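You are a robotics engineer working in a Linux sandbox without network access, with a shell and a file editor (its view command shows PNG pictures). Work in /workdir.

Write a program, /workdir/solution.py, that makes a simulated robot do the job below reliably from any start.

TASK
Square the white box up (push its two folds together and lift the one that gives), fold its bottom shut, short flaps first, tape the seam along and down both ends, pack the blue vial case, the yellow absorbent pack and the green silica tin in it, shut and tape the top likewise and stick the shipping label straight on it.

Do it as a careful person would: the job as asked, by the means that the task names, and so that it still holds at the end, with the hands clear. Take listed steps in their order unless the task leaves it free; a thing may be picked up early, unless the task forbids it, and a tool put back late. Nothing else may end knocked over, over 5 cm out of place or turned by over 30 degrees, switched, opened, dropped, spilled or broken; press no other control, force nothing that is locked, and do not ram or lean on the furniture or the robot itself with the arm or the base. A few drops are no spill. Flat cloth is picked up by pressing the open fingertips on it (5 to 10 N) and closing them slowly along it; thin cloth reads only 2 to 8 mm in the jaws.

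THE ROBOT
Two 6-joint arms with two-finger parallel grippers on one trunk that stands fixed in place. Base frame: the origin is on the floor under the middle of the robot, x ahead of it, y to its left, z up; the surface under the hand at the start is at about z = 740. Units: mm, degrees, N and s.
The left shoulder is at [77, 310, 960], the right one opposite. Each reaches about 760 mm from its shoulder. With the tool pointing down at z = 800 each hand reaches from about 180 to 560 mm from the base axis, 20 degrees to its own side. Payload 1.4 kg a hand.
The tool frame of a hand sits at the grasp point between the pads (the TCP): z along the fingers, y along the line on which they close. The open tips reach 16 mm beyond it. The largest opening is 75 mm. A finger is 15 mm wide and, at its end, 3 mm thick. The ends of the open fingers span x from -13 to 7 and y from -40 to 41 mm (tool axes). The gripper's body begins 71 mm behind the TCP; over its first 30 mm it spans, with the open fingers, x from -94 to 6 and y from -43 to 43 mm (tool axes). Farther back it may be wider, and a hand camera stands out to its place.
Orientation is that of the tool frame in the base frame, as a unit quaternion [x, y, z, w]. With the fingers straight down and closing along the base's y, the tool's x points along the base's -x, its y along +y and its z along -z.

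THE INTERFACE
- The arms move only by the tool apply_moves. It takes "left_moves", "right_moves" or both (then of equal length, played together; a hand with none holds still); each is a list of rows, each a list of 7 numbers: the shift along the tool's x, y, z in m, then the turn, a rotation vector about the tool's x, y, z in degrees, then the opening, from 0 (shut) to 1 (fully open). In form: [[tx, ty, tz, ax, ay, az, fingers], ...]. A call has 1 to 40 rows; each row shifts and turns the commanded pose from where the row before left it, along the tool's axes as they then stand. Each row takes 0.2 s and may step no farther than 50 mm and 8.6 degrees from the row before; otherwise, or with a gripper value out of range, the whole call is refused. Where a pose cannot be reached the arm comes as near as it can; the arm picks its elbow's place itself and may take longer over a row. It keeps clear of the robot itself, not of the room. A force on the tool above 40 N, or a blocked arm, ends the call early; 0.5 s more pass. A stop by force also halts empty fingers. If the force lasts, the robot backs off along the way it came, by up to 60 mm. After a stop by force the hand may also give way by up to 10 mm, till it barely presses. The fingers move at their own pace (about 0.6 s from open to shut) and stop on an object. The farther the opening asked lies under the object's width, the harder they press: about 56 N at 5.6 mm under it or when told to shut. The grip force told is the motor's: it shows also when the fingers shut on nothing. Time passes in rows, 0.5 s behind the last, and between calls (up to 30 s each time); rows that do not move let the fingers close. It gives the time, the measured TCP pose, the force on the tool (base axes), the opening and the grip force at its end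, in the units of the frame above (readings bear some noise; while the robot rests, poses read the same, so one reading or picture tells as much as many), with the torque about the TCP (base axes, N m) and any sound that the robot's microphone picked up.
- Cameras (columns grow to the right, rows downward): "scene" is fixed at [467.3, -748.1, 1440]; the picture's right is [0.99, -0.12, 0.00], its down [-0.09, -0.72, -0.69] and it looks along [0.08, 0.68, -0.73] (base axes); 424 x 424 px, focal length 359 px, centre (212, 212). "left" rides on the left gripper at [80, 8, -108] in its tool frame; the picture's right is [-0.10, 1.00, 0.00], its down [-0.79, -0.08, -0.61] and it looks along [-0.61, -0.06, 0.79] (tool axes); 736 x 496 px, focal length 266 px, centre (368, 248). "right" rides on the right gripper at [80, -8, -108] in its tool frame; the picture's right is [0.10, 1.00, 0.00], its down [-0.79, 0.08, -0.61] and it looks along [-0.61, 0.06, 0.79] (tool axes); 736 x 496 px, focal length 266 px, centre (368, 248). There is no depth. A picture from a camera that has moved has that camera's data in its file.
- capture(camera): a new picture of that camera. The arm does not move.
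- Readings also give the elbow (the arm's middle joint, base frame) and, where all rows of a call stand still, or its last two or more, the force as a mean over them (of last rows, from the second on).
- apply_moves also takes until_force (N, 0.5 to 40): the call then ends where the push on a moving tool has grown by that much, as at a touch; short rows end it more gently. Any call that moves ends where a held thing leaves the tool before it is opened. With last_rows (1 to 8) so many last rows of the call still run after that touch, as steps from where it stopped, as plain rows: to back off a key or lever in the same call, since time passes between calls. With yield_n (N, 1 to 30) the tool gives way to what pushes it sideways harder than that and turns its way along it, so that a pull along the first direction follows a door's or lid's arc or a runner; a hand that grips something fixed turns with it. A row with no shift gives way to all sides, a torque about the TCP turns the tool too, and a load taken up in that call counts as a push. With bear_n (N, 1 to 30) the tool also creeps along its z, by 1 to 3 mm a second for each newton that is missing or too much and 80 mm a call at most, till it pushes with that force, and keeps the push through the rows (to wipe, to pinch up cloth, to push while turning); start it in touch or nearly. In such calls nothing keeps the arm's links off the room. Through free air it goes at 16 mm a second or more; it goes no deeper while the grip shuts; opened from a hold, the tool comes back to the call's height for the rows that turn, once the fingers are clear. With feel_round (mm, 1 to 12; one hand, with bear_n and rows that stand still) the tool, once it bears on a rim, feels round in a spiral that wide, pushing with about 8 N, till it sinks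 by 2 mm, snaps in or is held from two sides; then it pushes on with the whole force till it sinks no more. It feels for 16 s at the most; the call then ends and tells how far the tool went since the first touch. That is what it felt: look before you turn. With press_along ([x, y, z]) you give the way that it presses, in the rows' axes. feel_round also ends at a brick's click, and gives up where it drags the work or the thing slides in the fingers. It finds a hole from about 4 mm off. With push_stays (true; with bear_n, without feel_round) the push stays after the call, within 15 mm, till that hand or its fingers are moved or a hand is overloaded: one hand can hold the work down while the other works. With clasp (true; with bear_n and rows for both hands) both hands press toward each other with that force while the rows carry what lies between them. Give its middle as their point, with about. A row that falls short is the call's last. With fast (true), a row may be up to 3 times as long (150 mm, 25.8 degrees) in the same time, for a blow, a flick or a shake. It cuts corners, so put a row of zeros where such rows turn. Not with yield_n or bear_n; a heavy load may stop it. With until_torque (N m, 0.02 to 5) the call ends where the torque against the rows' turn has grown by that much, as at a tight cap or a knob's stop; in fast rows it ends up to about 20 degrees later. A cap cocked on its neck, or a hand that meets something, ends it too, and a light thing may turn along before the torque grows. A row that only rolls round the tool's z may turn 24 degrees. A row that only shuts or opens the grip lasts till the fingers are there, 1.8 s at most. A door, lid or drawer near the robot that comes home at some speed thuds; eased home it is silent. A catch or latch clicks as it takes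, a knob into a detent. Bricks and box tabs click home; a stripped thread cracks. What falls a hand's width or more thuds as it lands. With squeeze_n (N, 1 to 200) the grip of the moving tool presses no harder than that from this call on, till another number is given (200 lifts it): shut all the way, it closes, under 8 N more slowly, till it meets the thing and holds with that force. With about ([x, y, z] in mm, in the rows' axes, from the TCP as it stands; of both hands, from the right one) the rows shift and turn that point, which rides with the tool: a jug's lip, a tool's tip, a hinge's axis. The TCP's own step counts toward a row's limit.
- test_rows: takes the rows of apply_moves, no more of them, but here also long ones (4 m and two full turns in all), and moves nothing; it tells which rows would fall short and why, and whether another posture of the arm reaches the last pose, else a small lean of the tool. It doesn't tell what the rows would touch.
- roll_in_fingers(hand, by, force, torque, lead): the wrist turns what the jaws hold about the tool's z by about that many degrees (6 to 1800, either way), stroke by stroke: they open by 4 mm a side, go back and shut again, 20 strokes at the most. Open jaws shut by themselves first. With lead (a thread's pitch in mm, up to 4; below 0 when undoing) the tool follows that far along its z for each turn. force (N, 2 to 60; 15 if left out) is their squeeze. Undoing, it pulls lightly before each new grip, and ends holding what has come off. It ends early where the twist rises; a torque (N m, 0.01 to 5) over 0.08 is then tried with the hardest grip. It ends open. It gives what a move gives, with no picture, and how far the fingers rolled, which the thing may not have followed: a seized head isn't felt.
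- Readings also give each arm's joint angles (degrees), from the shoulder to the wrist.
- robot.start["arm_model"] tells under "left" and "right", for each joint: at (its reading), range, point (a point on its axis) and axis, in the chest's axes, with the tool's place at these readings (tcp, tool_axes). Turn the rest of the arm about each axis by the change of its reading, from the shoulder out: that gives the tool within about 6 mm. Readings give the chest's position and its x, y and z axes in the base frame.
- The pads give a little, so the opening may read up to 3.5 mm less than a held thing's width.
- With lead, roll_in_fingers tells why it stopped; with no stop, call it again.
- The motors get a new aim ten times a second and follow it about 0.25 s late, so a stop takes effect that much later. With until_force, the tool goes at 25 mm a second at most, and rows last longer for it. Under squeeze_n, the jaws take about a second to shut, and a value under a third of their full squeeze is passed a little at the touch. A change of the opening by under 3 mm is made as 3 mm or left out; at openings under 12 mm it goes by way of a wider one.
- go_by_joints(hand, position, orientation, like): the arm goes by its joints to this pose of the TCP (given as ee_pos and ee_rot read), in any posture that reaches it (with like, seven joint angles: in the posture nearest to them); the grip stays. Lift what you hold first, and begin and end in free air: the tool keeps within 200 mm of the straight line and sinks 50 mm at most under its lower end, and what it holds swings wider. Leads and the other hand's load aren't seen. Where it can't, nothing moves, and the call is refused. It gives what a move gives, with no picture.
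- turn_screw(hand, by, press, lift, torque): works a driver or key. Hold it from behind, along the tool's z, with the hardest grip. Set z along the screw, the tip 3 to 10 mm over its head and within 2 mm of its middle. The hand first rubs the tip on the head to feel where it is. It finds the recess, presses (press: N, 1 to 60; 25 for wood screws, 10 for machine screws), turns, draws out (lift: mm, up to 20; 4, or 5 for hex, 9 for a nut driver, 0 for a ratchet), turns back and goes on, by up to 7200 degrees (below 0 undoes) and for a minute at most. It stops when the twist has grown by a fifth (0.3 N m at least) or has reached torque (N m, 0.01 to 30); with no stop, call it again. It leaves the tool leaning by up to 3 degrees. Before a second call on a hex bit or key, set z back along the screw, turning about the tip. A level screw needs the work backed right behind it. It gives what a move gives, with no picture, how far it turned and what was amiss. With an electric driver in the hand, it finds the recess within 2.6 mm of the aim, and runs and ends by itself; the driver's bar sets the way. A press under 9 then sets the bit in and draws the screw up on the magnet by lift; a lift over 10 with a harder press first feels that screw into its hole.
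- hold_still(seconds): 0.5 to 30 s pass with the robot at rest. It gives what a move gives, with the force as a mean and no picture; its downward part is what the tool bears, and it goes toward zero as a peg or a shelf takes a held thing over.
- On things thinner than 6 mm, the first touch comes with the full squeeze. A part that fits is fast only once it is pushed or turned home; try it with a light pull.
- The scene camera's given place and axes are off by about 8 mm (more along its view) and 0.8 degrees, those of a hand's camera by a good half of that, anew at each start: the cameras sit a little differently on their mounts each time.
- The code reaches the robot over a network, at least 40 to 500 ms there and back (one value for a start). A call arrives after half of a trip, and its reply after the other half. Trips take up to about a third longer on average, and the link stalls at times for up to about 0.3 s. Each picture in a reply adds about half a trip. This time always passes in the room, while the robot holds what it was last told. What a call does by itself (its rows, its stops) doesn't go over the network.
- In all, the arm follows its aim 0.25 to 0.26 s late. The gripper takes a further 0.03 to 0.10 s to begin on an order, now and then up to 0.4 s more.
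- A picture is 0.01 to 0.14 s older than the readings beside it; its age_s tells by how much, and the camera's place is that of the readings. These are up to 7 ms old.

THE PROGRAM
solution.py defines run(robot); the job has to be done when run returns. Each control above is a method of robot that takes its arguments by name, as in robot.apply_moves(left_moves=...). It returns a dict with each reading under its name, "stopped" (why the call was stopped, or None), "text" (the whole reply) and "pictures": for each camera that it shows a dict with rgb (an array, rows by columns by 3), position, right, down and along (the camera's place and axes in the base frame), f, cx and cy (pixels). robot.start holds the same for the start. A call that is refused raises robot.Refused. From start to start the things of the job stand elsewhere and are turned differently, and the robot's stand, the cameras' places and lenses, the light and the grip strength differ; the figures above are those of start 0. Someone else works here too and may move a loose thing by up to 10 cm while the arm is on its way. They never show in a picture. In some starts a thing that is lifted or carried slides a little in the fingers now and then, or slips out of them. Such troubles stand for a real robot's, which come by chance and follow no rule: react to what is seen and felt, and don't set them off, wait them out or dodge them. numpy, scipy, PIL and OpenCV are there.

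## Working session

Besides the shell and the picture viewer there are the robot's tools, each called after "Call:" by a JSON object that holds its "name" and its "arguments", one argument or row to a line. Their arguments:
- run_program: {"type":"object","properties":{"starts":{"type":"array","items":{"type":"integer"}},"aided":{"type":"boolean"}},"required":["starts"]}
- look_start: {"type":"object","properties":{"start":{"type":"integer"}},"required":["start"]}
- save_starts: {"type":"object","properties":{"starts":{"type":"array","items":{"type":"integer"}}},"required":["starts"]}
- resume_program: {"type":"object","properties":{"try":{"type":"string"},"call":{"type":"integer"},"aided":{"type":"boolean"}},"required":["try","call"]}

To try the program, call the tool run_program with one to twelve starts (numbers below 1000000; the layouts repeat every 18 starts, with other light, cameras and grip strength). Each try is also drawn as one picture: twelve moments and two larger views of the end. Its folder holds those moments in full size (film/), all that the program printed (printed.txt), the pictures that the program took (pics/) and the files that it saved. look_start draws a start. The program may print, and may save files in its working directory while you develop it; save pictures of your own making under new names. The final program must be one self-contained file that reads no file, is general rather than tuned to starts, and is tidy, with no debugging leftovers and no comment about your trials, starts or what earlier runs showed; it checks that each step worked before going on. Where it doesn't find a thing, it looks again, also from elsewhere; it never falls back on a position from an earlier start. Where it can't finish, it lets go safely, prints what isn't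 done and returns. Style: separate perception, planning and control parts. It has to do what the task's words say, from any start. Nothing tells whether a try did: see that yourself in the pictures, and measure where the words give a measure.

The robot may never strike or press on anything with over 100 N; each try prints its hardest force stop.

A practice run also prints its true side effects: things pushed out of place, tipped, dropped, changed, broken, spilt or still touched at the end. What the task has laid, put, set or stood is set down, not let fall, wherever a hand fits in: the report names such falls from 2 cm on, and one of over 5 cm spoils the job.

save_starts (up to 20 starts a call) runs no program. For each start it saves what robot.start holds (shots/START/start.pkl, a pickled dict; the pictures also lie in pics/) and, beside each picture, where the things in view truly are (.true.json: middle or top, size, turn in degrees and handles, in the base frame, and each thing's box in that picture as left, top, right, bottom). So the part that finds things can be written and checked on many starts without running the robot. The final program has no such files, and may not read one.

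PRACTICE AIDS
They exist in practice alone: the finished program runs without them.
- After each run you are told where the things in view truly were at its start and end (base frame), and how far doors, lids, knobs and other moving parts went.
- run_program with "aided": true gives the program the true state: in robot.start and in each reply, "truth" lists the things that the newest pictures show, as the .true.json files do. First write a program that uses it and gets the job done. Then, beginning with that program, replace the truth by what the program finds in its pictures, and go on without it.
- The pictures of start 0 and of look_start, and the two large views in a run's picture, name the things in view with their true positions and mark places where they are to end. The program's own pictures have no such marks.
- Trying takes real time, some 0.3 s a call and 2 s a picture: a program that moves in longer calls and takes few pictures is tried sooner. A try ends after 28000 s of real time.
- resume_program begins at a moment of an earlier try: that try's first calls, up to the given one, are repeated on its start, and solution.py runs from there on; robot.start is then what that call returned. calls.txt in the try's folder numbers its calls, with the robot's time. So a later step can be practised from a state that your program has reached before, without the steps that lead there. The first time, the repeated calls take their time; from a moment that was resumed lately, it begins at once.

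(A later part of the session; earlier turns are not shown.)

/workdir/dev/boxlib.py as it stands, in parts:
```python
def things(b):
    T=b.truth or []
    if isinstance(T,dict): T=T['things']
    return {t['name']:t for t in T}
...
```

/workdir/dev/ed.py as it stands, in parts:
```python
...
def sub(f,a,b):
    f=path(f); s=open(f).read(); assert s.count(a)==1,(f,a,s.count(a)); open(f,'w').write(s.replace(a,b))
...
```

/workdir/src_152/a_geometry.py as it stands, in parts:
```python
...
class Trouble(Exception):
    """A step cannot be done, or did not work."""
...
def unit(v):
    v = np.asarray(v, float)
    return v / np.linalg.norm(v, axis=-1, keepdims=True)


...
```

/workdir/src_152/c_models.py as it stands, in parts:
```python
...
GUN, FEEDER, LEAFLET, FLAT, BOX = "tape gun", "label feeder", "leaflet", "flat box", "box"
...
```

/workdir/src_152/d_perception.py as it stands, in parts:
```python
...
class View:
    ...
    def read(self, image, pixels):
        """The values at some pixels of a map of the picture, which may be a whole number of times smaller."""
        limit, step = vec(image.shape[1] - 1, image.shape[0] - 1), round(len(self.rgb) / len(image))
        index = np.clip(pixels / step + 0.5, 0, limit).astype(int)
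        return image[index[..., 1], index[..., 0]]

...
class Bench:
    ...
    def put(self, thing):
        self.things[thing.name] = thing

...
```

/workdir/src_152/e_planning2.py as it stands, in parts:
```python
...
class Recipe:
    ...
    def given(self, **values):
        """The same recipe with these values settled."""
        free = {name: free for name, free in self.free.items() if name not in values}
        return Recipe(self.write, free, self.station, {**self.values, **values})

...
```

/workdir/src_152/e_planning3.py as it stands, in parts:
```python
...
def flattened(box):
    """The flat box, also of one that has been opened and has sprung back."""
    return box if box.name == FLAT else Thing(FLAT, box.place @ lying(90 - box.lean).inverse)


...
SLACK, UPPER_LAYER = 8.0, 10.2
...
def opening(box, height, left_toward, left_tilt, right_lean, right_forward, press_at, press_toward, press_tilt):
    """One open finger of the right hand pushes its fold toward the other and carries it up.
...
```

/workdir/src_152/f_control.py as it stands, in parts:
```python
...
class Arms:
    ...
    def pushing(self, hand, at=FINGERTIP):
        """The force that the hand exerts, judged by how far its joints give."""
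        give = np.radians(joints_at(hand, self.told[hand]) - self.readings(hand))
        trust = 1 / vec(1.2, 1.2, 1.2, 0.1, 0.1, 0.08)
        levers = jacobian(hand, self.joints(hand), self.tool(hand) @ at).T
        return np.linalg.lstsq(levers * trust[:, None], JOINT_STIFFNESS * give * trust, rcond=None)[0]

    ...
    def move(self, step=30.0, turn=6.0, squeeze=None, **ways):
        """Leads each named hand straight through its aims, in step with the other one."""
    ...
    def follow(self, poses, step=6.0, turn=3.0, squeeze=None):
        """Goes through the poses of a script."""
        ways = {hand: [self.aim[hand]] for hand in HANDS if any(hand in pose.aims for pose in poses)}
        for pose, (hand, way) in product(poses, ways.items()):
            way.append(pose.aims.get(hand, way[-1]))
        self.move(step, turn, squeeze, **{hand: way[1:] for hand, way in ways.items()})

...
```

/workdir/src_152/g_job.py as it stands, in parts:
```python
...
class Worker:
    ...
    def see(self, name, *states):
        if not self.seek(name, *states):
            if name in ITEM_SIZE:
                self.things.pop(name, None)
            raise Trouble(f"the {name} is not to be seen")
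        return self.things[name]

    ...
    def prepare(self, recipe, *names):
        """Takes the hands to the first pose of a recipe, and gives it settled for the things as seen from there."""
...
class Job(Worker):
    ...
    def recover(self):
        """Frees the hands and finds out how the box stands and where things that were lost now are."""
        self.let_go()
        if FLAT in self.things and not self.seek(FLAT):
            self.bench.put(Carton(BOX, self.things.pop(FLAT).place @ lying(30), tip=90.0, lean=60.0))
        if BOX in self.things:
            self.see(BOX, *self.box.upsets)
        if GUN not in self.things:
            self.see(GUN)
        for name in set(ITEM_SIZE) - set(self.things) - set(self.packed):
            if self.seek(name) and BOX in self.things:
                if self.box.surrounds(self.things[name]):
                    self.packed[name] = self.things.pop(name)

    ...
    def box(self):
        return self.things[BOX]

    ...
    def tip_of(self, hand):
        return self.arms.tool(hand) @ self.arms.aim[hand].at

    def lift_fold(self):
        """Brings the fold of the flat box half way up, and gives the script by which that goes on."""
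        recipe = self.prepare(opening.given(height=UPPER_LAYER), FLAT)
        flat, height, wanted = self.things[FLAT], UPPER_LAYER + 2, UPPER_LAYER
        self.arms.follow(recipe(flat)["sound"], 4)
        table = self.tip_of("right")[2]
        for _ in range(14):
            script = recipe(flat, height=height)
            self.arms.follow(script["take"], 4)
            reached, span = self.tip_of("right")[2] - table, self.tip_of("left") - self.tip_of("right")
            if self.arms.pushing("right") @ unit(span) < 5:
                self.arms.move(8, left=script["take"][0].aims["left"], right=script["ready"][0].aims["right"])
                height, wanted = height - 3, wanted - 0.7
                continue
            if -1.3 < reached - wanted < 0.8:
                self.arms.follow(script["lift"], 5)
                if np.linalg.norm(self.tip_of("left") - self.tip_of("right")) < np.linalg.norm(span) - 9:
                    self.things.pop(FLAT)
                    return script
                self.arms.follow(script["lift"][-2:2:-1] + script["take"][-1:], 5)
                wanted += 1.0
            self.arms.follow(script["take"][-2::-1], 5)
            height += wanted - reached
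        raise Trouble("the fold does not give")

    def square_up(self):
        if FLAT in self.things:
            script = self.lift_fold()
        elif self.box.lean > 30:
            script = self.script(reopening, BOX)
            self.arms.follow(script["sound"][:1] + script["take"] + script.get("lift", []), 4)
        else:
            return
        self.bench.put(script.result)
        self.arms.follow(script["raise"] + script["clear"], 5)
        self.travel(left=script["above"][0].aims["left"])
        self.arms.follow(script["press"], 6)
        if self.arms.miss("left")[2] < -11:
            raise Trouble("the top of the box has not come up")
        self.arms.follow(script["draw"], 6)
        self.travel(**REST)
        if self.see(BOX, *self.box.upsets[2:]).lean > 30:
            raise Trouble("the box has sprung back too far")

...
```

```bash
cd /workdir; cat > dev/liftstat2.py <<'E'
import re,glob,sys,os
import numpy as np
res=[]
for f in sorted(glob.glob('runs/*_start*/moves.txt'), key=lambda f:(int(f.split('/')[1].split('_')[0]),f)):
    run=f.split('/')[1]
    if int(run.split('_')[0])<90: continue
    span=None
    lines=open(f).read().splitlines()
    for i,l in enumerate(lines):
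        if ' lift_fold ' not in l: continue
        parts=l.split('|')
        if len(parts)<3: continue
        P=lambda p:[np.array(list(map(float,x.split()))) for x in re.findall(r'\[([^\]]*)\]',p)]
        L,R=P(parts[1]),P(parts[2])
        if ' r at' in parts[1]: L,R=R,L
        d=np.linalg.norm(L[0]+L[1]-R[0]-R[1])
        if R[0][2]>800 and np.any(R[2]) and span:
            ok=i+1<len(lines) and 'square_up' in lines[i+1]
            res.append((round(span-d,1),ok,run))
        elif np.linalg.norm(R[2])>8: span=d
res.sort()
print([r[:2] for r in res]); print(res[-3:])
E
python dev/liftstat2.py; sed -n '/^class Bench/,/^class Eyes/p' src/d_perception.py
```

```text
[(np.float64(0.3), False), (np.float64(0.5), False), (np.float64(0.7), False), (np.float64(1.0), False), (np.float64(1.1), False), (np.float64(1.3), False), (np.float64(1.4), False), (np.float64(1.9), False), (np.float64(14.7), True), (np.float64(15.6), True), (np.float64(15.8), True), (np.float64(16.1), True), (np.float64(16.2), True), (np.float64(16.2), True), (np.float64(16.3), True), (np.float64(16.3), True), (np.float64(16.5), True), (np.float64(16.7), True), (np.float64(16.7), True), (np.float64(17.0), True), (np.float64(17.1), True), (np.float64(17.1), True), (np.float64(17.2), True), (np.float64(17.3), True), (np.float64(17.3), True), (np.float64(17.3), True), (np.float64(17.4), True), (np.float64(17.5), True), (np.float64(17.6), True), (np.float64(17.7), True), (np.float64(17.9), True), (np.float64(18.0), True), (np.float64(18.0), True), (np.float64(18.0), True), (np.float64(18.0), True), (np.float64(18.2), True), (np.float64(18.2), True), (np.float64(18.2), True), (np.float64(18.2), True), (np.float64(18.2), True), (np.float64(18.3), True), (np.float64(18.3), True), (np.float64(18.3), True),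 (np.float64(18.4), True), (np.float64(18.4), True), (np.float64(18.5), False), (np.float64(18.5), True), (np.float64(18.6), True), (np.float64(18.6), True), (np.float64(18.7), True), (np.float64(18.7), True), (np.float64(18.7), True), (np.float64(18.7), True), (np.float64(18.8), True), (np.float64(18.8), True), (np.float64(18.9), True), (np.float64(18.9), True), (np.float64(18.9), True), (np.float64(18.9), True), (np.float64(19.0), True), (np.float64(19.0), True), (np.float64(19.0), True), (np.float64(19.0), True), (np.float64(19.1), True), (np.float64(19.1), True), (np.float64(19.1), True), (np.float64(19.2), True), (np.float64(19.2), True), (np.float64(19.2), True), (np.float64(19.2), True), (np.float64(19.3), True), (np.float64(19.3), True), (np.float64(19.3), True), (np.float64(19.3), True), (np.float64(19.3), True), (np.float64(19.4), True), (np.float64(19.4), True), (np.float64(19.4), True), (np.float64(19.4), True), (np.float64(19.5), True), (np.float64(19.5), True), (np.float64(19.5), True), (np.float64(19.5), True), (np.float64(19.6), True), (np.float64(19.6), True), (np.float64(19.6), True), (np.float64(19.6), True), (np.float64(19.6), True), (np.float64(19.7), False), (np.float64(19.7), True), (np.float64(19.7), True), (np.float64(19.7), True), (np.float64(19.7), True), (np.float64(19.7), True), (np.float64(19.7), True), (np.float64(19.8), True), (np.float64(19.8), True), (np.float64(19.8), True), (np.float64(19.9), True), (np.float64(19.9), True), (np.float64(20.0), False), (np.float64(20.0), True), (np.float64(20.0), True), (np.float64(20.1), True), (np.float64(20.1), True), (np.float64(20.1), True), (np.float64(20.1), True), (np.float64(20.2), True), (np.float64(20.3), True), (np.float64(20.3), True), (np.float64(20.3), True), (np.float64(20.3), True), (np.float64(20.3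), True), (np.float64(20.4), True), (np.float64(20.4), True), (np.float64(20.5), True), (np.float64(20.5), True), (np.float64(20.5), True), (np.float64(20.5), True), (np.float64(20.5), True), (np.float64(20.5), True), (np.float64(20.6), True), (np.float64(20.6), True), (np.float64(20.8), True), (np.float64(21.0), True), (np.float64(21.0), True), (np.float64(21.1), True), (np.float64(21.2), True), (np.float64(21.2), True), (np.float64(21.2), True), (np.float64(21.3), True), (np.float64(21.4), True), (np.float64(21.4), True), (np.float64(21.5), True), (np.float64(21.6), True), (np.float64(21.6), True), (np.float64(21.7), True), (np.float64(21.7), True), (np.float64(21.8), True), (np.float64(22.4), True), (np.float64(55.2), True)]
[(np.float64(21.8), True, '127_start66'), (np.float64(22.4), True, '152_start127'), (np.float64(55.2), True, '152_start136')]
class Bench:
    """What is known of the table and of the things on it."""

    def __init__(self):
        self.things = {}
        self.near, self.right, self.left = GRID_X[0], GRID_Y[0], GRID_Y[-1]

    @property
    def table(self):
        return block((self.near + 400, (self.left + self.right) / 2, TABLE - 50), (800, self.left - self.right, 100))

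    @property
    def floor(self):
        """The floor round the table, over which nothing is to be carried."""
        return [block((x, y, 0), (2000, 2000, 100))
                for x, y in ((self.near - 1000, 0), (500, self.right - 1000), (500, self.left + 1000))]

    @property
    def fixtures(self):
        """The trunk, and the wall that may stand at the table's left edge."""
        return [*TRUNK, block((self.near + 200, self.left + 90, TABLE + 400), (1400, 200, 1000))]

    def blocks(self, *without):
        """Everything that stands on the table or about it."""
        things = [thing for name, thing in self.things.items() if name not in without]
        return self.fixtures + [b for thing in things for b in thing.model.blocks]

    def put(self, thing):
        self.things[thing.name] = thing

    def inset(self, points):
        """How far points lie inside the table's edges."""
        x, y = points[..., 0], points[..., 1]
        return np.minimum(x - self.near, np.minimum(y - self.right, self.left - y))

    def measure_table(self, views):
        bare = colour_map(views, ["table"], 0, TRUNK) > 0.45
        rows, columns = np.flatnonzero(bare.sum(1) > 30), np.flatnonzero(bare.sum(0) > 12)
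        if not len(rows) or not len(columns):
            raise Trouble("the table is not to be seen")
        self.near, self.right, self.left = GRID_X[rows[0]], GRID_Y[columns[0]], GRID_Y[columns[-1]]

    def spot(self, name, views):
        """Where on the table the thing's colours show best, if anywhere."""
        colours, height, width = CLUES[name][:3]
        within = self.inset(GRID) > 25 * (name in (FEEDER, LEAFLET, BOX))
        if name in (FLAT, BOX, LEAFLET):
            within &= (GRID[..., 0] > 700) if name == LEAFLET else (GRID[..., 0] < 640)
        hiding = self.things[BOX].model.blocks if BOX in self.things and name in LOOSE else []
        share = cv2.GaussianBlur(colour_map(views, colours, height, TRUNK + hiding) * within, (0, 0), width / 15)
        return GRID.reshape(-1, 3)[share.argmax()] if share.max() > 0.2 else None

    def find(self, name, views, others=()):
        """Looks for a thing as it is expected, then anywhere, also in the other states given.

        Tells whether it was found.
        """
        blocks, known = self.blocks(name), self.things.get(name)

        def guesses():
            if known:
                yield [(known, 0, 0), *((thing, 20, 8) for thing in (known, *others))]
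                yield [(thing, 105, 25) for thing in (known, *others)]
            spot = self.spot(name, views)
            if spot is not None:
                place = level(750 if name == LEAFLET else spot[0], spot[1], known.place.yaw if known else 0)
                states = (*(known or thing_at(name, place, lost=True)).ways_up, *others)
                yield [(thing.at(place), *CLUES[name][3:]) for thing in states]

        best, most = None, 0
        for group in guesses():
            for guess, reach, turn in group:
                if not telling(views, guess):
                    continue
                thing = fit_thing(guess, reach, turn, telling(views, guess), blocks)
                share, shown = support(thing.model, telling(views, thing), blocks)
                evidence = (share - 0.45) * shown / len(thing.model.edges)
                if share > LIKELY and evidence > 1.1 * most:
                    best, most, sure = thing, evidence, share > SURE
            if best and sure:
                break
        if best:
            self.put(best)
        return bool(best)

    def review(self, views, *without):
        """Finds anew the things that the views show to have left their places."""
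        for name, thing in list(self.things.items()):
            if name not in without and name in LOOSE:
                share, shown = support(thing.model, telling(views, thing), self.blocks(name))
                if shown > 25 and share < LIKELY:
                    self.find(name, views)


class Eyes:
```

```bash
cd /workdir; cat > dev/t.py <<'E'
from ed import *
s=open('src/g_job.py').read()
a=s.index('    def lift_fold(self):'); b=s.index('    def square_up(self):')
s=s[:a]+'''    def span(self):
        return self.tip_of("left") - self.tip_of("right")

    def lift_fold(self):
        """Brings the fold of the flat box half way up, and gives the script by which that goes on.

        The finger seeks its height: too high it slips over the fold, and too low the folds come no closer.
        """
        recipe = self.prepare(opening.given(height=UPPER_LAYER), FLAT)
        flat, height, highest = self.things[FLAT], UPPER_LAYER + 2, np.inf
        self.arms.follow(recipe(flat)["sound"], 4)
        table = self.tip_of("right")[2]
        for _ in range(8):
            script = recipe(flat, height=height)
            self.arms.follow(script["take"], 4)
            too_low_by, span = UPPER_LAYER - (self.tip_of("right")[2] - table), self.span()
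            if self.arms.pushing("right") @ unit(span) < 5:
                self.arms.move(8, left=script["take"][0].aims["left"], right=script["ready"][0].aims["right"])
                height, highest = height - 3, height - 1.5
                continue
            if too_low_by < 1 or height > highest - 2:
                self.arms.follow(script["lift"], 5)
                closer = np.linalg.norm(span) - np.linalg.norm(self.span())
                if closer > 35:
                    raise Trouble("the fold has slipped off the finger")
                if closer > 9:
                    self.things.pop(FLAT)
                    return script
                self.arms.follow(script["lift"][-2:2:-1] + script["take"][-1:], 5)
                highest += 1
            self.arms.follow(script["take"][-2::-1], 5)
            height = min(height + max(too_low_by, 1.2), highest - 1)
        raise Trouble("the fold does not give")

'''+s[b:]
open('src/g_job.py','w').write(s)
sub('src/g_job.py','''        if BOX in self.things:
            self.see(BOX, *self.box.upsets)
        if GUN not''','''        if BOX in self.things and self.see(BOX, *self.box.upsets).lean > 80:
            self.bench.put(flattened(self.things.pop(BOX)))
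        if GUN not''')
E
PYTHONPATH=dev python dev/t.py; python dev/lint.py; python dev/mk.py 0 2; cat dev/mk.py | head -60
```

```text
unused []
dups []
3013 lines
"""mk.py [FIRST [LAST]] [-s run/tag] [-x extra.py] [-raw] [-final]"""
import sys,glob,base64,zlib,pickle,re
A=sys.argv[1:]; src=''.join(open(f).read() for f in sorted(glob.glob('/workdir/src/[a-y]_*.py')))
def opt(k):
    if k in A: i=A.index(k); v=A[i+1]; del A[i:i+2]; return v
st,ex=opt('-s'),opt('-x'); N=[int(a) for a in A if a.isdigit()]
if '-final' not in A:
    S=None
    if st:
        r,tag=st.split('/'); d=glob.glob(f'/workdir/runs/{r}*')[0]
        if tag[0]=='l':
            exec(open('/workdir/dev/lib.py').read()); o=loads(open(f'{d}/look{int(tag[1:]):03d}.pkl','rb').read(),Proxy.__new__(Proxy)); b=dumps((o['n'],o['job']))
        else: b=open(f'{d}/cp_{tag}.pkl','rb').read()
        S=base64.b64encode(zlib.compress(b)).decode()
        print(d.split('/')[-1],re.findall(rf'== {tag} call \d+',open(glob.glob(d+'/log.txt')[0] if glob.glob(d+'/log.txt') else d+'/printed.txt').read()))
    src+=open('/workdir/dev/harness.py').read()+f'STATE={S!r}\nFIRST={N[0] if N else 0}\nLAST={N[1] if len(N)>1 else 99}\nRAW={"-raw" in A}\nEXTRA={(open(ex).read() if ex else None)!r}\n'
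open('/workdir/solution.py','w').write(src); compile(src,'solution.py','exec')
```

```bash
cd /workdir; python dev/mk.py 0 1
```

```text
(no output)
```

Call:
{"name": "run_program", "arguments": {
  "starts": [136,51,10,118,43,38,123,127]
}}

```text
start 136: the program ran to its end; ended at 48 s after 29 calls; force stops 0; side effects: none; picture: runs/153_start136/film.png
truly, at the start (base frame, mm): blue vial case middle [511.0, 359.0, 759.0], turned 153.0 degrees; white box inside top [504.0, 69.0, 818.0], turned -111.0 degrees; yellow absorbent pack middle [439.0, 251.0, 755.0], turned 165.0 degrees; green silica tin middle [420.0, -279.0, 758.0], turned -77.0 degrees; shipping label middle [726.0, 295.0, 815.0], turned -93.0 degrees; white box back bottom flap middle [410.0, -56.0, 751.0], turned to 0.0 degrees (shut 90.0, open 0.0); white box right bottom flap middle [401.0, -90.0, 744.0], turned to -0.0 degrees (shut 90.0, open 0.0); white box back wall middle [493.0, -87.0, 751.0], turned to 178.0 degrees (shut 90.0, open 0.0); white box front bottom flap middle [462.0, 84.0, 742.0], turned to 0.0 degrees (shut 90.0, open 0.0); white box left bottom flap middle [478.0, 116.0, 748.0], turned to 0.0 degrees (shut 90.0, open 0.0); white box right wall middle [481.0, -120.0, 744.0], turned to 2.0 degrees (shut 90.0, open 0.0); white box left wall middle [558.0, 86.0, 748.0], turned to 2.0 degrees (shut 90.0, open 0.0); white box right top flap middle [560.0, -150.0, 744.0], turned to -0.0 degrees (shut 90.0, open 0.0); white box back top flap middle [576.0, -119.0, 751.0], turned to 0.0 degrees (shut 90.0, open 0.0); white box front top flap middle [629.0, 22.0, 742.0], turned to 0.0 degrees (shut 90.0, open 0.0); white box left top flap middle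 [638.0, 56.0, 748.0], turned to 0.0 degrees (shut 90.0, open 0.0)
truly, at the end (base frame, mm): blue vial case middle [511.0, 359.0, 759.0], turned 153.0 degrees; white box inside top [504.0, 69.0, 818.0], turned -111.0 degrees; yellow absorbent pack middle [439.0, 251.0, 755.0], turned 165.0 degrees; green silica tin middle [420.0, -279.0, 758.0], turned -77.0 degrees; shipping label middle [726.0, 295.0, 815.0], turned -93.0 degrees; white box right bottom flap middle [401.0, -90.0, 744.0], turned to -0.0 degrees (shut 90.0, open 0.0); white box left bottom flap middle [478.0, 116.0, 748.0], turned to 0.0 degrees (shut 90.0, open 0.0); white box back bottom flap middle [410.0, -56.0, 751.0], turned to 0.0 degrees (shut 90.0, open 0.0); white box front bottom flap middle [462.0, 84.0, 742.0], turned to 0.0 degrees (shut 90.0, open 0.0); white box right wall middle [481.0, -120.0, 744.0], turned to 2.0 degrees (shut 90.0, open 0.0); white box back wall middle [493.0, -87.0, 751.0], turned to 178.0 degrees (shut 90.0, open 0.0); white box right top flap middle [560.0, -150.0, 744.0], turned to -0.0 degrees (shut 90.0, open 0.0); white box left wall middle [558.0, 86.0, 748.0], turned to 2.0 degrees (shut 90.0, open 0.0); white box back top flap middle [576.0, -119.0, 751.0], turned to 0.0 degrees (shut 90.0, open 0.0); white box left top flap middle [638.0, 56.0, 748.0], turned to 0.0 degrees (shut 90.0, open 0.0)
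truly, parts that move: white box back bottom flap turns from 90 (shut) to 0 (open) degrees: 0 at the start, 0 to 0 on the way, 0 at the end; white box right bottom flap turns from 90 (shut) to 0 (open) degrees: -0 at the start, -0 to -0 on the way, -0 at the end; white box back wall turns from 90 (shut) to 0 (open) degrees: 178 at the start, 178 to 178 on the way, 178 at the end; white box front bottom flap turns from 90 (shut) to 0 (open) degrees: 0 at the start, 0 to 0 on the way, 0 at the end; white box left bottom flap turns from 90 (shut) to 0 (open) degrees: 0 at the start, 0 to 0 on the way, 0 at the end; white box right wall turns from 90 (shut) to 0 (open) degrees: 2 at the start, 2 to 2 on the way, 2 at the end; white box left wall turns from 90 (shut) to 0 (open) degrees: 2 at the start, 2 to 2 on the way, 2 at the end; white box right top flap turns from 90 (shut) to 0 (open) degrees: -0 at the start, -0 to -0 on the way, -0 at the end
[29] END cpu 14

start 51: the program ran to its end; ended at 46 s after 29 calls; force stops 0; side effects: none; picture: runs/153_start51/film.png
truly, at the start (base frame, mm): white box middle [445.0, 125.0, 742.0], turned -90.0 degrees; blue vial case middle [632.0, 219.0, 759.0], turned 148.0 degrees; white box inside top [400.0, 125.0, 818.0], turned -90.0 degrees; yellow absorbent pack middle [339.0, 291.0, 755.0], turned -93.0 degrees; green silica tin middle [350.0, -215.0, 758.0], turned -90.0 degrees; shipping label middle [565.0, 390.0, 815.0], turned -90.0 degrees; white box back bottom flap middle [356.0, -25.0, 751.0], turned to 0.0 degrees (shut 90.0, open 0.0); white box left bottom flap middle [360.0, 160.0, 748.0], turned to 0.0 degrees (shut 90.0, open 0.0); white box back wall middle [445.0,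 -25.0, 751.0], turned to 178.0 degrees (shut 90.0, open 0.0); white box front bottom flap middle [356.0, 125.0, 742.0], turned to 0.0 degrees (shut 90.0, open 0.0); white box left wall middle [445.0, 160.0, 748.0], turned to 2.0 degrees (shut 90.0, open 0.0); white box back top flap middle [534.0, -25.0, 751.0], turned to 0.0 degrees (shut 90.0, open 0.0); white box left top flap middle [530.0, 160.0, 748.0], turned to 0.0 degrees (shut 90.0, open 0.0); white box front top flap middle [534.0, 125.0, 742.0], turned to 0.0 degrees (shut 90.0, open 0.0); label feeder middle [591.0, 390.0, 777.0], turned -90.0 degrees; red tape gun middle [479.0, -296.0, 769.0], turned 10.0 degrees
truly, at the end (base frame, mm): white box middle [445.0, 125.0, 742.0], turned -90.0 degrees; blue vial case middle [632.0, 219.0, 759.0], turned 148.0 degrees; white box inside top [400.0, 125.0, 818.0], turned -90.0 degrees; yellow absorbent pack middle [339.0, 291.0, 755.0], turned -93.0 degrees; green silica tin middle [350.0, -215.0, 758.0], turned -90.0 degrees; shipping label middle [565.0, 390.0, 815.0], turned -90.0 degrees; white box left bottom flap middle [360.0, 160.0, 748.0], turned to 0.0 degrees (shut 90.0, open 0.0); white box front bottom flap middle [356.0, 125.0, 742.0], turned to 0.0 degrees (shut 90.0, open 0.0); white box left wall middle [445.0, 160.0, 748.0], turned to 2.0 degrees (shut 90.0, open 0.0); red tape gun middle [479.0, -296.0, 769.0], turned 10.0 degrees; white box right bottom flap middle [360.0, -60.0, 744.0], turned to -0.0 degrees (shut 90.0, open 0.0); white box back bottom flap middle [356.0, -25.0, 751.0], turned to 0.0 degrees (shut 90.0, open 0.0); white box right wall middle [445.0, -60.0, 744.0], turned to 2.0 degrees (shut 90.0, open 0.0); white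 box left top flap middle [530.0, 160.0, 748.0], turned to 0.0 degrees (shut 90.0, open 0.0); white box back wall middle [445.0, -25.0, 751.0], turned to 178.0 degrees (shut 90.0, open 0.0); white box front top flap middle [534.0, 125.0, 742.0], turned to 0.0 degrees (shut 90.0, open 0.0)
truly, parts that move: white box back bottom flap turns from 90 (shut) to 0 (open) degrees: 0 at the start, 0 to 0 on the way, 0 at the end; white box left bottom flap turns from 90 (shut) to 0 (open) degrees: 0 at the start, 0 to 0 on the way, 0 at the end; white box back wall turns from 90 (shut) to 0 (open) degrees: 178 at the start, 178 to 178 on the way, 178 at the end; white box front bottom flap turns from 90 (shut) to 0 (open) degrees: 0 at the start, 0 to 0 on the way, 0 at the end; white box left wall turns from 90 (shut) to 0 (open) degrees: 2 at the start, 2 to 2 on the way, 2 at the end; white box back top flap turns from 90 (shut) to 0 (open) degrees: 0 at the start, 0 to 0 on the way, 0 at the end; white box left top flap turns from 90 (shut) to 0 (open) degrees: 0 at the start, 0 to 0 on the way, 0 at the end; white box front top flap turns from 90 (shut) to 0 (open) degrees: 0 at the start, 0 to 0 on the way, 0 at the end
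[29] END cpu 15

start 10: the program ran to its end; ended at 52 s after 29 calls; force stops 0; side effects: none; picture: runs/153_start10/film.png
truly, at the start (base frame, mm): blue vial case middle [511.0, 359.0, 759.0], turned 153.0 degrees; white box inside top [504.0, 69.0, 818.0], turned -111.0 degrees; yellow absorbent pack middle [439.0, 251.0, 755.0], turned 165.0 degrees; green silica tin middle [420.0, -279.0, 758.0], turned -77.0 degrees; shipping label middle [726.0, 295.0, 815.0], turned -93.0 degrees; white box right bottom flap middle [401.0, -90.0, 744.0], turned to -0.0 degrees (shut 90.0, open 0.0); white box back bottom flap middle [410.0, -56.0, 751.0], turned to 0.0 degrees (shut 90.0, open 0.0); white box right wall middle [481.0, -120.0, 744.0], turned to 2.0 degrees (shut 90.0, open 0.0); white box back wall middle [493.0, -87.0, 751.0], turned to 178.0 degrees (shut 90.0, open 0.0); white box front bottom flap middle [462.0, 84.0, 742.0], turned to 0.0 degrees (shut 90.0, open 0.0); white box right top flap middle [560.0, -150.0, 744.0], turned to -0.0 degrees (shut 90.0, open 0.0); white box back top flap middle [576.0, -119.0, 751.0], turned to 0.0 degrees (shut 90.0, open 0.0); white box left bottom flap middle [478.0, 116.0, 748.0], turned to 0.0 degrees (shut 90.0, open 0.0); white box left wall middle [558.0, 86.0, 748.0], turned to 2.0 degrees (shut 90.0, open 0.0); white box front top flap middle [629.0, 22.0, 742.0], turned to 0.0 degrees (shut 90.0, open 0.0); white box left top flap middle [638.0, 56.0, 748.0], turned to 0.0 degrees (shut 90.0, open 0.0)
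truly, at the end (base frame, mm): blue vial case middle [511.0, 359.0, 759.0], turned 153.0 degrees; white box inside top [504.0, 69.0, 818.0], turned -111.0 degrees; yellow absorbent pack middle [439.0, 251.0, 755.0], turned 165.0 degrees; green silica tin middle [420.0, -279.0, 758.0], turned -77.0 degrees; shipping label middle [726.0, 295.0, 815.0], turned -93.0 degrees; white box right bottom flap middle [401.0, -90.0, 744.0], turned to -0.0 degrees (shut 90.0, open 0.0); white box left bottom flap middle [478.0, 116.0, 748.0], turned to 0.0 degrees (shut 90.0, open 0.0); white box back bottom flap middle [410.0, -56.0, 751.0], turned to 0.0 degrees (shut 90.0, open 0.0); white box front bottom flap middle [462.0, 84.0, 742.0], turned to 0.0 degrees (shut 90.0, open 0.0); white box right wall middle [481.0, -120.0, 744.0], turned to 2.0 degrees (shut 90.0, open 0.0); white box back wall middle [493.0, -87.0, 751.0], turned to 178.0 degrees (shut 90.0, open 0.0); white box right top flap middle [560.0, -150.0, 744.0], turned to -0.0 degrees (shut 90.0, open 0.0); white box left wall middle [558.0, 86.0, 748.0], turned to 2.0 degrees (shut 90.0, open 0.0); white box back top flap middle [576.0, -119.0, 751.0], turned to 0.0 degrees (shut 90.0, open 0.0); white box left top flap middle [638.0, 56.0, 748.0], turned to 0.0 degrees (shut 90.0, open 0.0)
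truly, parts that move: white box right bottom flap turns from 90 (shut) to 0 (open) degrees: -0 at the start, -0 to -0 on the way, -0 at the end; white box back bottom flap turns from 90 (shut) to 0 (open) degrees: 0 at the start, 0 to 0 on the way, 0 at the end; white box right wall turns from 90 (shut) to 0 (open) degrees: 2 at the start, 2 to 2 on the way, 2 at the end; white box back wall turns from 90 (shut) to 0 (open) degrees: 178 at the start, 178 to 178 on the way, 178 at the end; white box front bottom flap turns from 90 (shut) to 0 (open) degrees: 0 at the start, 0 to 0 on the way, 0 at the end; white box right top flap turns from 90 (shut) to 0 (open) degrees: -0 at the start, -0 to -0 on the way, -0 at the end; white box back top flap turns from 90 (shut) to 0 (open) degrees: 0 at the start, 0 to 0 on the way, 0 at the end; white box left bottom flap turns from 90 (shut) to 0 (open) degrees: 0 at the start, 0 to 0 on the way, 0 at the end
[29] END cpu 15

start 118: the program ran to its end; ended at 60 s after 29 calls; force stops 0; side effects: none; picture: runs/153_start118/film.png
truly, at the start (base frame, mm): blue vial case middle [511.0, 359.0, 759.0], turned 153.0 degrees; white box inside top [504.0, 69.0, 818.0], turned -111.0 degrees; yellow absorbent pack middle [439.0, 251.0, 755.0], turned 165.0 degrees; green silica tin middle [420.0, -279.0, 758.0], turned -77.0 degrees; shipping label middle [726.0, 295.0, 815.0], turned -93.0 degrees; white box back bottom flap middle [410.0, -56.0, 751.0], turned to 0.0 degrees (shut 90.0, open 0.0); white box right bottom flap middle [401.0, -90.0, 744.0], turned to -0.0 degrees (shut 90.0, open 0.0); white box back wall middle [493.0, -87.0, 751.0], turned to 178.0 degrees (shut 90.0, open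 0.0); white box right wall middle [481.0, -120.0, 744.0], turned to 2.0 degrees (shut 90.0, open 0.0); white box front bottom flap middle [462.0, 84.0, 742.0], turned to 0.0 degrees (shut 90.0, open 0.0); white box left bottom flap middle [478.0, 116.0, 748.0], turned to 0.0 degrees (shut 90.0, open 0.0); white box right top flap middle [560.0, -150.0, 744.0], turned to -0.0 degrees (shut 90.0, open 0.0); white box back top flap middle [576.0, -119.0, 751.0], turned to 0.0 degrees (shut 90.0, open 0.0); white box left wall middle [558.0, 86.0, 748.0], turned to 2.0 degrees (shut 90.0, open 0.0); white box front top flap middle [629.0, 22.0, 742.0], turned to 0.0 degrees (shut 90.0, open 0.0); white box left top flap middle [638.0, 56.0, 748.0], turned to 0.0 degrees (shut 90.0, open 0.0)
truly, at the end (base frame, mm): blue vial case middle [511.0, 359.0, 759.0], turned 153.0 degrees; white box inside top [504.0, 69.0, 818.0], turned -111.0 degrees; yellow absorbent pack middle [439.0, 251.0, 755.0], turned 165.0 degrees; green silica tin middle [420.0, -279.0, 758.0], turned -77.0 degrees; shipping label middle [726.0, 295.0, 815.0], turned -93.0 degrees; white box right bottom flap middle [401.0, -90.0, 744.0], turned to -0.0 degrees (shut 90.0, open 0.0); white box left bottom flap middle [478.0, 116.0, 748.0], turned to 0.0 degrees (shut 90.0, open 0.0); white box back bottom flap middle [410.0, -56.0, 751.0], turned to 0.0 degrees (shut 90.0, open 0.0); white box front bottom flap middle [462.0, 84.0, 742.0], turned to 0.0 degrees (shut 90.0, open 0.0); white box right wall middle [481.0, -120.0, 744.0], turned to 2.0 degrees (shut 90.0, open 0.0); white box back wall middle [493.0, -87.0, 751.0], turned to 178.0 degrees (shut 90.0, open 0.0); white box right top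 flap middle [560.0, -150.0, 744.0], turned to -0.0 degrees (shut 90.0, open 0.0); white box left wall middle [558.0, 86.0, 748.0], turned to 2.0 degrees (shut 90.0, open 0.0); white box back top flap middle [576.0, -119.0, 751.0], turned to 0.0 degrees (shut 90.0, open 0.0); white box left top flap middle [638.0, 56.0, 748.0], turned to 0.0 degrees (shut 90.0, open 0.0)
truly, parts that move: white box back bottom flap turns from 90 (shut) to 0 (open) degrees: 0 at the start, 0 to 0 on the way, 0 at the end; white box right bottom flap turns from 90 (shut) to 0 (open) degrees: -0 at the start, -0 to -0 on the way, -0 at the end; white box back wall turns from 90 (shut) to 0 (open) degrees: 178 at the start, 178 to 178 on the way, 178 at the end; white box right wall turns from 90 (shut) to 0 (open) degrees: 2 at the start, 2 to 2 on the way, 2 at the end; white box front bottom flap turns from 90 (shut) to 0 (open) degrees: 0 at the start, 0 to 0 on the way, 0 at the end; white box left bottom flap turns from 90 (shut) to 0 (open) degrees: 0 at the start, 0 to 0 on the way, 0 at the end; white box right top flap turns from 90 (shut) to 0 (open) degrees: -0 at the start, -0 to -0 on the way, -0 at the end; white box back top flap turns from 90 (shut) to 0 (open) degrees: 0 at the start, 0 to 0 on the way, 0 at the end
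[29] END cpu 15

start 43: the program ran to its end; ended at 48 s after 29 calls; force stops 0; side effects: none; picture: runs/153_start43/film.png
truly, at the start (base frame, mm): blue vial case middle [489.0, 252.0, 759.0], turned 105.0 degrees; white box inside top [446.0, 53.0, 818.0], turned -109.0 degrees; yellow absorbent pack middle [377.0, 250.0, 755.0], turned -12.0 degrees; green silica tin middle [418.0, -256.0, 758.0], turned -96.0 degrees; shipping label middle [611.0, 263.0, 815.0], turned -80.0 degrees; white box left bottom flap middle [420.0, 99.0, 748.0], turned to 0.0 degrees (shut 90.0, open 0.0); white box back bottom flap middle [356.0, -75.0, 751.0], turned to 0.0 degrees (shut 90.0, open 0.0); white box right bottom flap middle [348.0, -109.0, 744.0], turned to -0.0 degrees (shut 90.0, open 0.0); white box front bottom flap middle [405.0, 67.0, 742.0], turned to 0.0 degrees (shut 90.0, open 0.0); white box back wall middle [440.0, -104.0, 751.0], turned to 178.0 degrees (shut 90.0, open 0.0); white box left wall middle [500.0, 71.0, 748.0], turned to 2.0 degrees (shut 90.0, open 0.0); white box right wall middle [428.0, -137.0, 744.0], turned to 2.0 degrees (shut 90.0, open 0.0); label feeder middle [636.0, 268.0, 777.0], turned -80.0 degrees; white box back top flap middle [524.0, -133.0, 751.0], turned to 0.0 degrees (shut 90.0, open 0.0); white box right top flap middle [509.0, -165.0, 744.0], turned to -0.0 degrees (shut 90.0, open 0.0); white box left top flap middle [580.0, 44.0, 748.0], turned to 0.0 degrees (shut 90.0, open 0.0)
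truly, at the end (base frame, mm): blue vial case middle [489.0, 252.0, 759.0], turned 105.0 degrees; white box inside top [446.0, 53.0, 818.0], turned -109.0 degrees; yellow absorbent pack middle [377.0, 250.0, 755.0], turned -12.0 degrees; green silica tin middle [418.0, -256.0, 758.0], turned -96.0 degrees; shipping label middle [611.0, 263.0, 815.0], turned -80.0 degrees; white box right bottom flap middle [348.0, -109.0, 744.0], turned to -0.0 degrees (shut 90.0, open 0.0); white box back bottom flap middle [356.0, -75.0, 751.0], turned to 0.0 degrees (shut 90.0, open 0.0); white box right wall middle [428.0, -137.0, 744.0], turned to 2.0 degrees (shut 90.0, open 0.0); white box left bottom flap middle [420.0, 99.0, 748.0], turned to 0.0 degrees (shut 90.0, open 0.0); white box back wall middle [440.0, -104.0, 751.0], turned to 178.0 degrees (shut 90.0, open 0.0); white box front bottom flap middle [405.0, 67.0, 742.0], turned to 0.0 degrees (shut 90.0, open 0.0); white box right top flap middle [509.0, -165.0, 744.0], turned to -0.0 degrees (shut 90.0, open 0.0); white box back top flap middle [524.0, -133.0, 751.0], turned to 0.0 degrees (shut 90.0, open 0.0); white box left wall middle [500.0, 71.0, 748.0], turned to 2.0 degrees (shut 90.0, open 0.0); red tape gun middle [558.0, -354.0, 769.0], turned 0.0 degrees; label feeder middle [636.0, 268.0, 777.0], turned -80.0 degrees
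truly, parts that move: white box left bottom flap turns from 90 (shut) to 0 (open) degrees: 0 at the start, 0 to 0 on the way, 0 at the end; white box back bottom flap turns from 90 (shut) to 0 (open) degrees: 0 at the start, 0 to 0 on the way, 0 at the end; white box right bottom flap turns from 90 (shut) to 0 (open) degrees: -0 at the start, -0 to -0 on the way, -0 at the end; white box front bottom flap turns from 90 (shut) to 0 (open) degrees: 0 at the start, 0 to 0 on the way, 0 at the end; white box back wall turns from 90 (shut) to 0 (open) degrees: 178 at the start, 178 to 178 on the way, 178 at the end; white box left wall turns from 90 (shut) to 0 (open) degrees: 2 at the start, 2 to 2 on the way, 2 at the end; white box right wall turns from 90 (shut) to 0 (open) degrees: 2 at the start, 2 to 2 on the way, 2 at the end; white box back top flap turns from 90 (shut) to 0 (open) degrees: 0 at the start, 0 to 0 on the way, 0 at the end
[29] END cpu 16

start 38: the program ran to its end; ended at 50 s after 29 calls; force stops 0; side effects: none; picture: runs/153_start38/film.png
truly, at the start (base frame, mm): white box middle [479.0, -13.0, 742.0], turned -67.0 degrees; blue vial case middle [423.0, 171.0, 759.0], turned 1.0 degrees; white box inside top [437.0, -30.0, 818.0], turned -67.0 degrees; yellow absorbent pack middle [462.0, 286.0, 755.0], turned 118.0 degrees; green silica tin middle [464.0, -350.0, 758.0], turned -80.0 degrees; shipping label middle [583.0, 311.0, 815.0], turned -76.0 degrees; white box front bottom flap middle [397.0, -47.0, 742.0], turned to 0.0 degrees (shut 90.0, open 0.0); white box left bottom flap middle [387.0, -13.0, 748.0], turned to 0.0 degrees (shut 90.0, open 0.0); white box back bottom flap middle [454.0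, -185.0, 751.0], turned to 0.0 degrees (shut 90.0, open 0.0); white box right bottom flap middle [471.0, -216.0, 744.0], turned to -0.0 degrees (shut 90.0, open 0.0); white box left wall middle [465.0, 20.0, 748.0], turned to 2.0 degrees (shut 90.0, open 0.0); white box back wall middle [536.0, -151.0, 751.0], turned to 178.0 degrees (shut 90.0, open 0.0); white box left top flap middle [544.0, 52.0, 748.0], turned to 0.0 degrees (shut 90.0, open 0.0); white box right wall middle [550.0, -184.0, 744.0], turned to 2.0 degrees (shut 90.0, open 0.0); white box front top flap middle [561.0, 21.0, 742.0], turned to 0.0 degrees (shut 90.0, open 0.0); label feeder middle [609.0, 317.0, 777.0], turned -76.0 degrees
truly, at the end (base frame, mm): white box middle [479.0, -13.0, 742.0], turned -67.0 degrees; blue vial case middle [423.0, 171.0, 759.0], turned 1.0 degrees; white box inside top [437.0, -30.0, 818.0], turned -67.0 degrees; yellow absorbent pack middle [462.0, 286.0, 755.0], turned 118.0 degrees; green silica tin middle [464.0, -350.0, 758.0], turned -80.0 degrees; shipping label middle [583.0, 311.0, 815.0], turned -76.0 degrees; white box back bottom flap middle [454.0, -185.0, 751.0], turned to 0.0 degrees (shut 90.0, open 0.0); white box right bottom flap middle [471.0, -216.0, 744.0], turned to -0.0 degrees (shut 90.0, open 0.0); white box front bottom flap middle [397.0, -47.0, 742.0], turned to 0.0 degrees (shut 90.0, open 0.0); white box left bottom flap middle [387.0, -13.0, 748.0], turned to 0.0 degrees (shut 90.0, open 0.0); white box back wall middle [536.0, -151.0, 751.0], turned to 178.0 degrees (shut 90.0, open 0.0); white box right wall middle [550.0, -184.0, 744.0], turned to 2.0 degrees (shut 90.0, open 0.0); white box left wall middle [465.0,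 20.0, 748.0], turned to 2.0 degrees (shut 90.0, open 0.0); white box left top flap middle [544.0, 52.0, 748.0], turned to 0.0 degrees (shut 90.0, open 0.0); label feeder middle [609.0, 317.0, 777.0], turned -76.0 degrees; white box back top flap middle [618.0, -117.0, 751.0], turned to 0.0 degrees (shut 90.0, open 0.0)
truly, parts that move: white box front bottom flap turns from 90 (shut) to 0 (open) degrees: 0 at the start, 0 to 0 on the way, 0 at the end; white box left bottom flap turns from 90 (shut) to 0 (open) degrees: 0 at the start, 0 to 0 on the way, 0 at the end; white box back bottom flap turns from 90 (shut) to 0 (open) degrees: 0 at the start, 0 to 0 on the way, 0 at the end; white box right bottom flap turns from 90 (shut) to 0 (open) degrees: -0 at the start, -0 to -0 on the way, -0 at the end; white box left wall turns from 90 (shut) to 0 (open) degrees: 2 at the start, 2 to 2 on the way, 2 at the end; white box back wall turns from 90 (shut) to 0 (open) degrees: 178 at the start, 178 to 178 on the way, 178 at the end; white box left top flap turns from 90 (shut) to 0 (open) degrees: 0 at the start, 0 to 0 on the way, 0 at the end; white box right wall turns from 90 (shut) to 0 (open) degrees: 2 at the start, 2 to 2 on the way, 2 at the end
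[29] END cpu 14

start 123: the program ran to its end; ended at 52 s after 29 calls; force stops 0; side effects: none; picture: runs/153_start123/film.png
truly, at the start (base frame, mm): white box middle [445.0, 125.0, 742.0], turned -90.0 degrees; blue vial case middle [632.0, 219.0, 759.0], turned 148.0 degrees; white box inside top [400.0, 125.0, 818.0], turned -90.0 degrees; yellow absorbent pack middle [339.0, 291.0, 755.0], turned -93.0 degrees; green silica tin middle [350.0, -215.0, 758.0], turned -90.0 degrees; shipping label middle [565.0, 390.0, 815.0], turned -90.0 degrees; white box back bottom flap middle [356.0, -25.0, 751.0], turned to 0.0 degrees (shut 90.0, open 0.0); white box right bottom flap middle [360.0, -60.0, 744.0], turned to -0.0 degrees (shut 90.0, open 0.0); white box front bottom flap middle [356.0, 125.0, 742.0], turned to 0.0 degrees (shut 90.0, open 0.0); white box back wall middle [445.0, -25.0, 751.0], turned to 178.0 degrees (shut 90.0, open 0.0); white box right wall middle [445.0, -60.0, 744.0], turned to 2.0 degrees (shut 90.0, open 0.0); white box left bottom flap middle [360.0, 160.0, 748.0], turned to 0.0 degrees (shut 90.0, open 0.0); white box left wall middle [445.0, 160.0, 748.0], turned to 2.0 degrees (shut 90.0, open 0.0); white box back top flap middle [534.0, -25.0, 751.0], turned to 0.0 degrees (shut 90.0, open 0.0); white box right top flap middle [530.0, -60.0, 744.0], turned to -0.0 degrees (shut 90.0, open 0.0); white box front top flap middle [534.0, 125.0, 742.0], turned to 0.0 degrees (shut 90.0, open 0.0)
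truly, at the end (base frame, mm): white box middle [445.0, 125.0, 742.0], turned -90.0 degrees; blue vial case middle [632.0, 219.0, 759.0], turned 148.0 degrees; white box inside top [400.0, 125.0, 818.0], turned -90.0 degrees; yellow absorbent pack middle [339.0, 291.0, 755.0], turned -93.0 degrees; green silica tin middle [350.0, -215.0, 758.0], turned -90.0 degrees; shipping label middle [565.0, 390.0, 815.0], turned -90.0 degrees; white box left bottom flap middle [360.0, 160.0, 748.0], turned to 0.0 degrees (shut 90.0, open 0.0); white box front bottom flap middle [356.0, 125.0, 742.0], turned to 0.0 degrees (shut 90.0, open 0.0); white box left wall middle [445.0, 160.0, 748.0], turned to 2.0 degrees (shut 90.0, open 0.0); red tape gun middle [479.0, -296.0, 769.0], turned 10.0 degrees; white box right bottom flap middle [360.0, -60.0, 744.0], turned to -0.0 degrees (shut 90.0, open 0.0); white box back bottom flap middle [356.0, -25.0, 751.0], turned to 0.0 degrees (shut 90.0, open 0.0); white box right wall middle [445.0, -60.0, 744.0], turned to 2.0 degrees (shut 90.0, open 0.0); white box left top flap middle [530.0, 160.0, 748.0], turned to 0.0 degrees (shut 90.0, open 0.0); white box back wall middle [445.0, -25.0, 751.0], turned to 178.0 degrees (shut 90.0, open 0.0); white box front top flap middle [534.0, 125.0, 742.0], turned to 0.0 degrees (shut 90.0, open 0.0)
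truly, parts that move: white box back bottom flap turns from 90 (shut) to 0 (open) degrees: 0 at the start, 0 to 0 on the way, 0 at the end; white box right bottom flap turns from 90 (shut) to 0 (open) degrees: -0 at the start, -0 to -0 on the way, -0 at the end; white box front bottom flap turns from 90 (shut) to 0 (open) degrees: 0 at the start, 0 to 0 on the way, 0 at the end; white box back wall turns from 90 (shut) to 0 (open) degrees: 178 at the start, 178 to 178 on the way, 178 at the end; white box right wall turns from 90 (shut) to 0 (open) degrees: 2 at the start, 2 to 2 on the way, 2 at the end; white box left bottom flap turns from 90 (shut) to 0 (open) degrees: 0 at the start, 0 to 0 on the way, 0 at the end; white box left wall turns from 90 (shut) to 0 (open) degrees: 2 at the start, 2 to 2 on the way, 2 at the end; white box back top flap turns from 90 (shut) to 0 (open) degrees: 0 at the start, 0 to 0 on the way, 0 at the end
[29] END cpu 15

start 127: the program ran to its end; ended at 54 s after 29 calls; force stops 0; side effects: none; picture: runs/153_start127/film.png
truly, at the start (base frame, mm): white box middle [521.0, 4.0, 742.0], turned -98.0 degrees; blue vial case middle [455.0, 375.0, 759.0], turned 42.0 degrees; white box inside top [477.0, 10.0, 818.0], turned -98.0 degrees; yellow absorbent pack middle [450.0, 214.0, 755.0], turned -142.0 degrees; green silica tin middle [444.0, -349.0, 758.0], turned -124.0 degrees; shipping label middle [738.0, 274.0, 815.0], turned -89.0 degrees; white box left bottom flap middle [442.0, 51.0, 748.0], turned to 0.0 degrees (shut 90.0, open 0.0); white box front bottom flap middle [433.0, 16.0, 742.0], turned to 0.0 degrees (shut 90.0, open 0.0); white box back bottom flap middle [413.0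, -132.0, 751.0], turned to 0.0 degrees (shut 90.0, open 0.0); white box right bottom flap middle [412.0, -168.0, 744.0], turned to -0.0 degrees (shut 90.0, open 0.0); white box left wall middle [526.0, 39.0, 748.0], turned to 2.0 degrees (shut 90.0, open 0.0); white box back wall middle [501.0, -144.0, 751.0], turned to 178.0 degrees (shut 90.0, open 0.0); white box right wall middle [496.0, -179.0, 744.0], turned to 2.0 degrees (shut 90.0, open 0.0); white box left top flap middle [610.0, 27.0, 748.0], turned to 0.0 degrees (shut 90.0, open 0.0); white box front top flap middle [609.0, -8.0, 742.0], turned to 0.0 degrees (shut 90.0, open 0.0); white box back top flap middle [589.0, -156.0, 751.0], turned to 0.0 degrees (shut 90.0, open 0.0)
truly, at the end (base frame, mm): white box middle [521.0, 4.0, 742.0], turned -98.0 degrees; blue vial case middle [455.0, 375.0, 759.0], turned 42.0 degrees; white box inside top [477.0, 10.0, 818.0], turned -98.0 degrees; yellow absorbent pack middle [450.0, 214.0, 755.0], turned -142.0 degrees; green silica tin middle [444.0, -349.0, 758.0], turned -124.0 degrees; shipping label middle [738.0, 274.0, 815.0], turned -89.0 degrees; white box right bottom flap middle [412.0, -168.0, 744.0], turned to -0.0 degrees (shut 90.0, open 0.0); white box back bottom flap middle [413.0, -132.0, 751.0], turned to 0.0 degrees (shut 90.0, open 0.0); white box right wall middle [496.0, -179.0, 744.0], turned to 2.0 degrees (shut 90.0, open 0.0); white box back wall middle [501.0, -144.0, 751.0], turned to 178.0 degrees (shut 90.0, open 0.0); white box left bottom flap middle [442.0, 51.0, 748.0], turned to 0.0 degrees (shut 90.0, open 0.0); white box front bottom flap middle [433.0, 16.0, 742.0], turned to 0.0 degrees (shut 90.0, open 0.0); white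 box right top flap middle [580.0, -191.0, 744.0], turned to -0.0 degrees (shut 90.0, open 0.0); white box back top flap middle [589.0, -156.0, 751.0], turned to 0.0 degrees (shut 90.0, open 0.0); white box left wall middle [526.0, 39.0, 748.0], turned to 2.0 degrees (shut 90.0, open 0.0); white box left top flap middle [610.0, 27.0, 748.0], turned to 0.0 degrees (shut 90.0, open 0.0)
truly, parts that move: white box left bottom flap turns from 90 (shut) to 0 (open) degrees: 0 at the start, 0 to 0 on the way, 0 at the end; white box front bottom flap turns from 90 (shut) to 0 (open) degrees: 0 at the start, 0 to 0 on the way, 0 at the end; white box back bottom flap turns from 90 (shut) to 0 (open) degrees: 0 at the start, 0 to 0 on the way, 0 at the end; white box right bottom flap turns from 90 (shut) to 0 (open) degrees: -0 at the start, -0 to -0 on the way, -0 at the end; white box left wall turns from 90 (shut) to 0 (open) degrees: 2 at the start, 2 to 2 on the way, 2 at the end; white box back wall turns from 90 (shut) to 0 (open) degrees: 178 at the start, 178 to 178 on the way, 178 at the end; white box right wall turns from 90 (shut) to 0 (open) degrees: 2 at the start, 2 to 2 on the way, 2 at the end; white box left top flap turns from 90 (shut) to 0 (open) degrees: 0 at the start, 0 to 0 on the way, 0 at the end
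[29] END cpu 15
```

```bash
cd /workdir; python dev/mk.py 0 2
```

```text
(no output)
```

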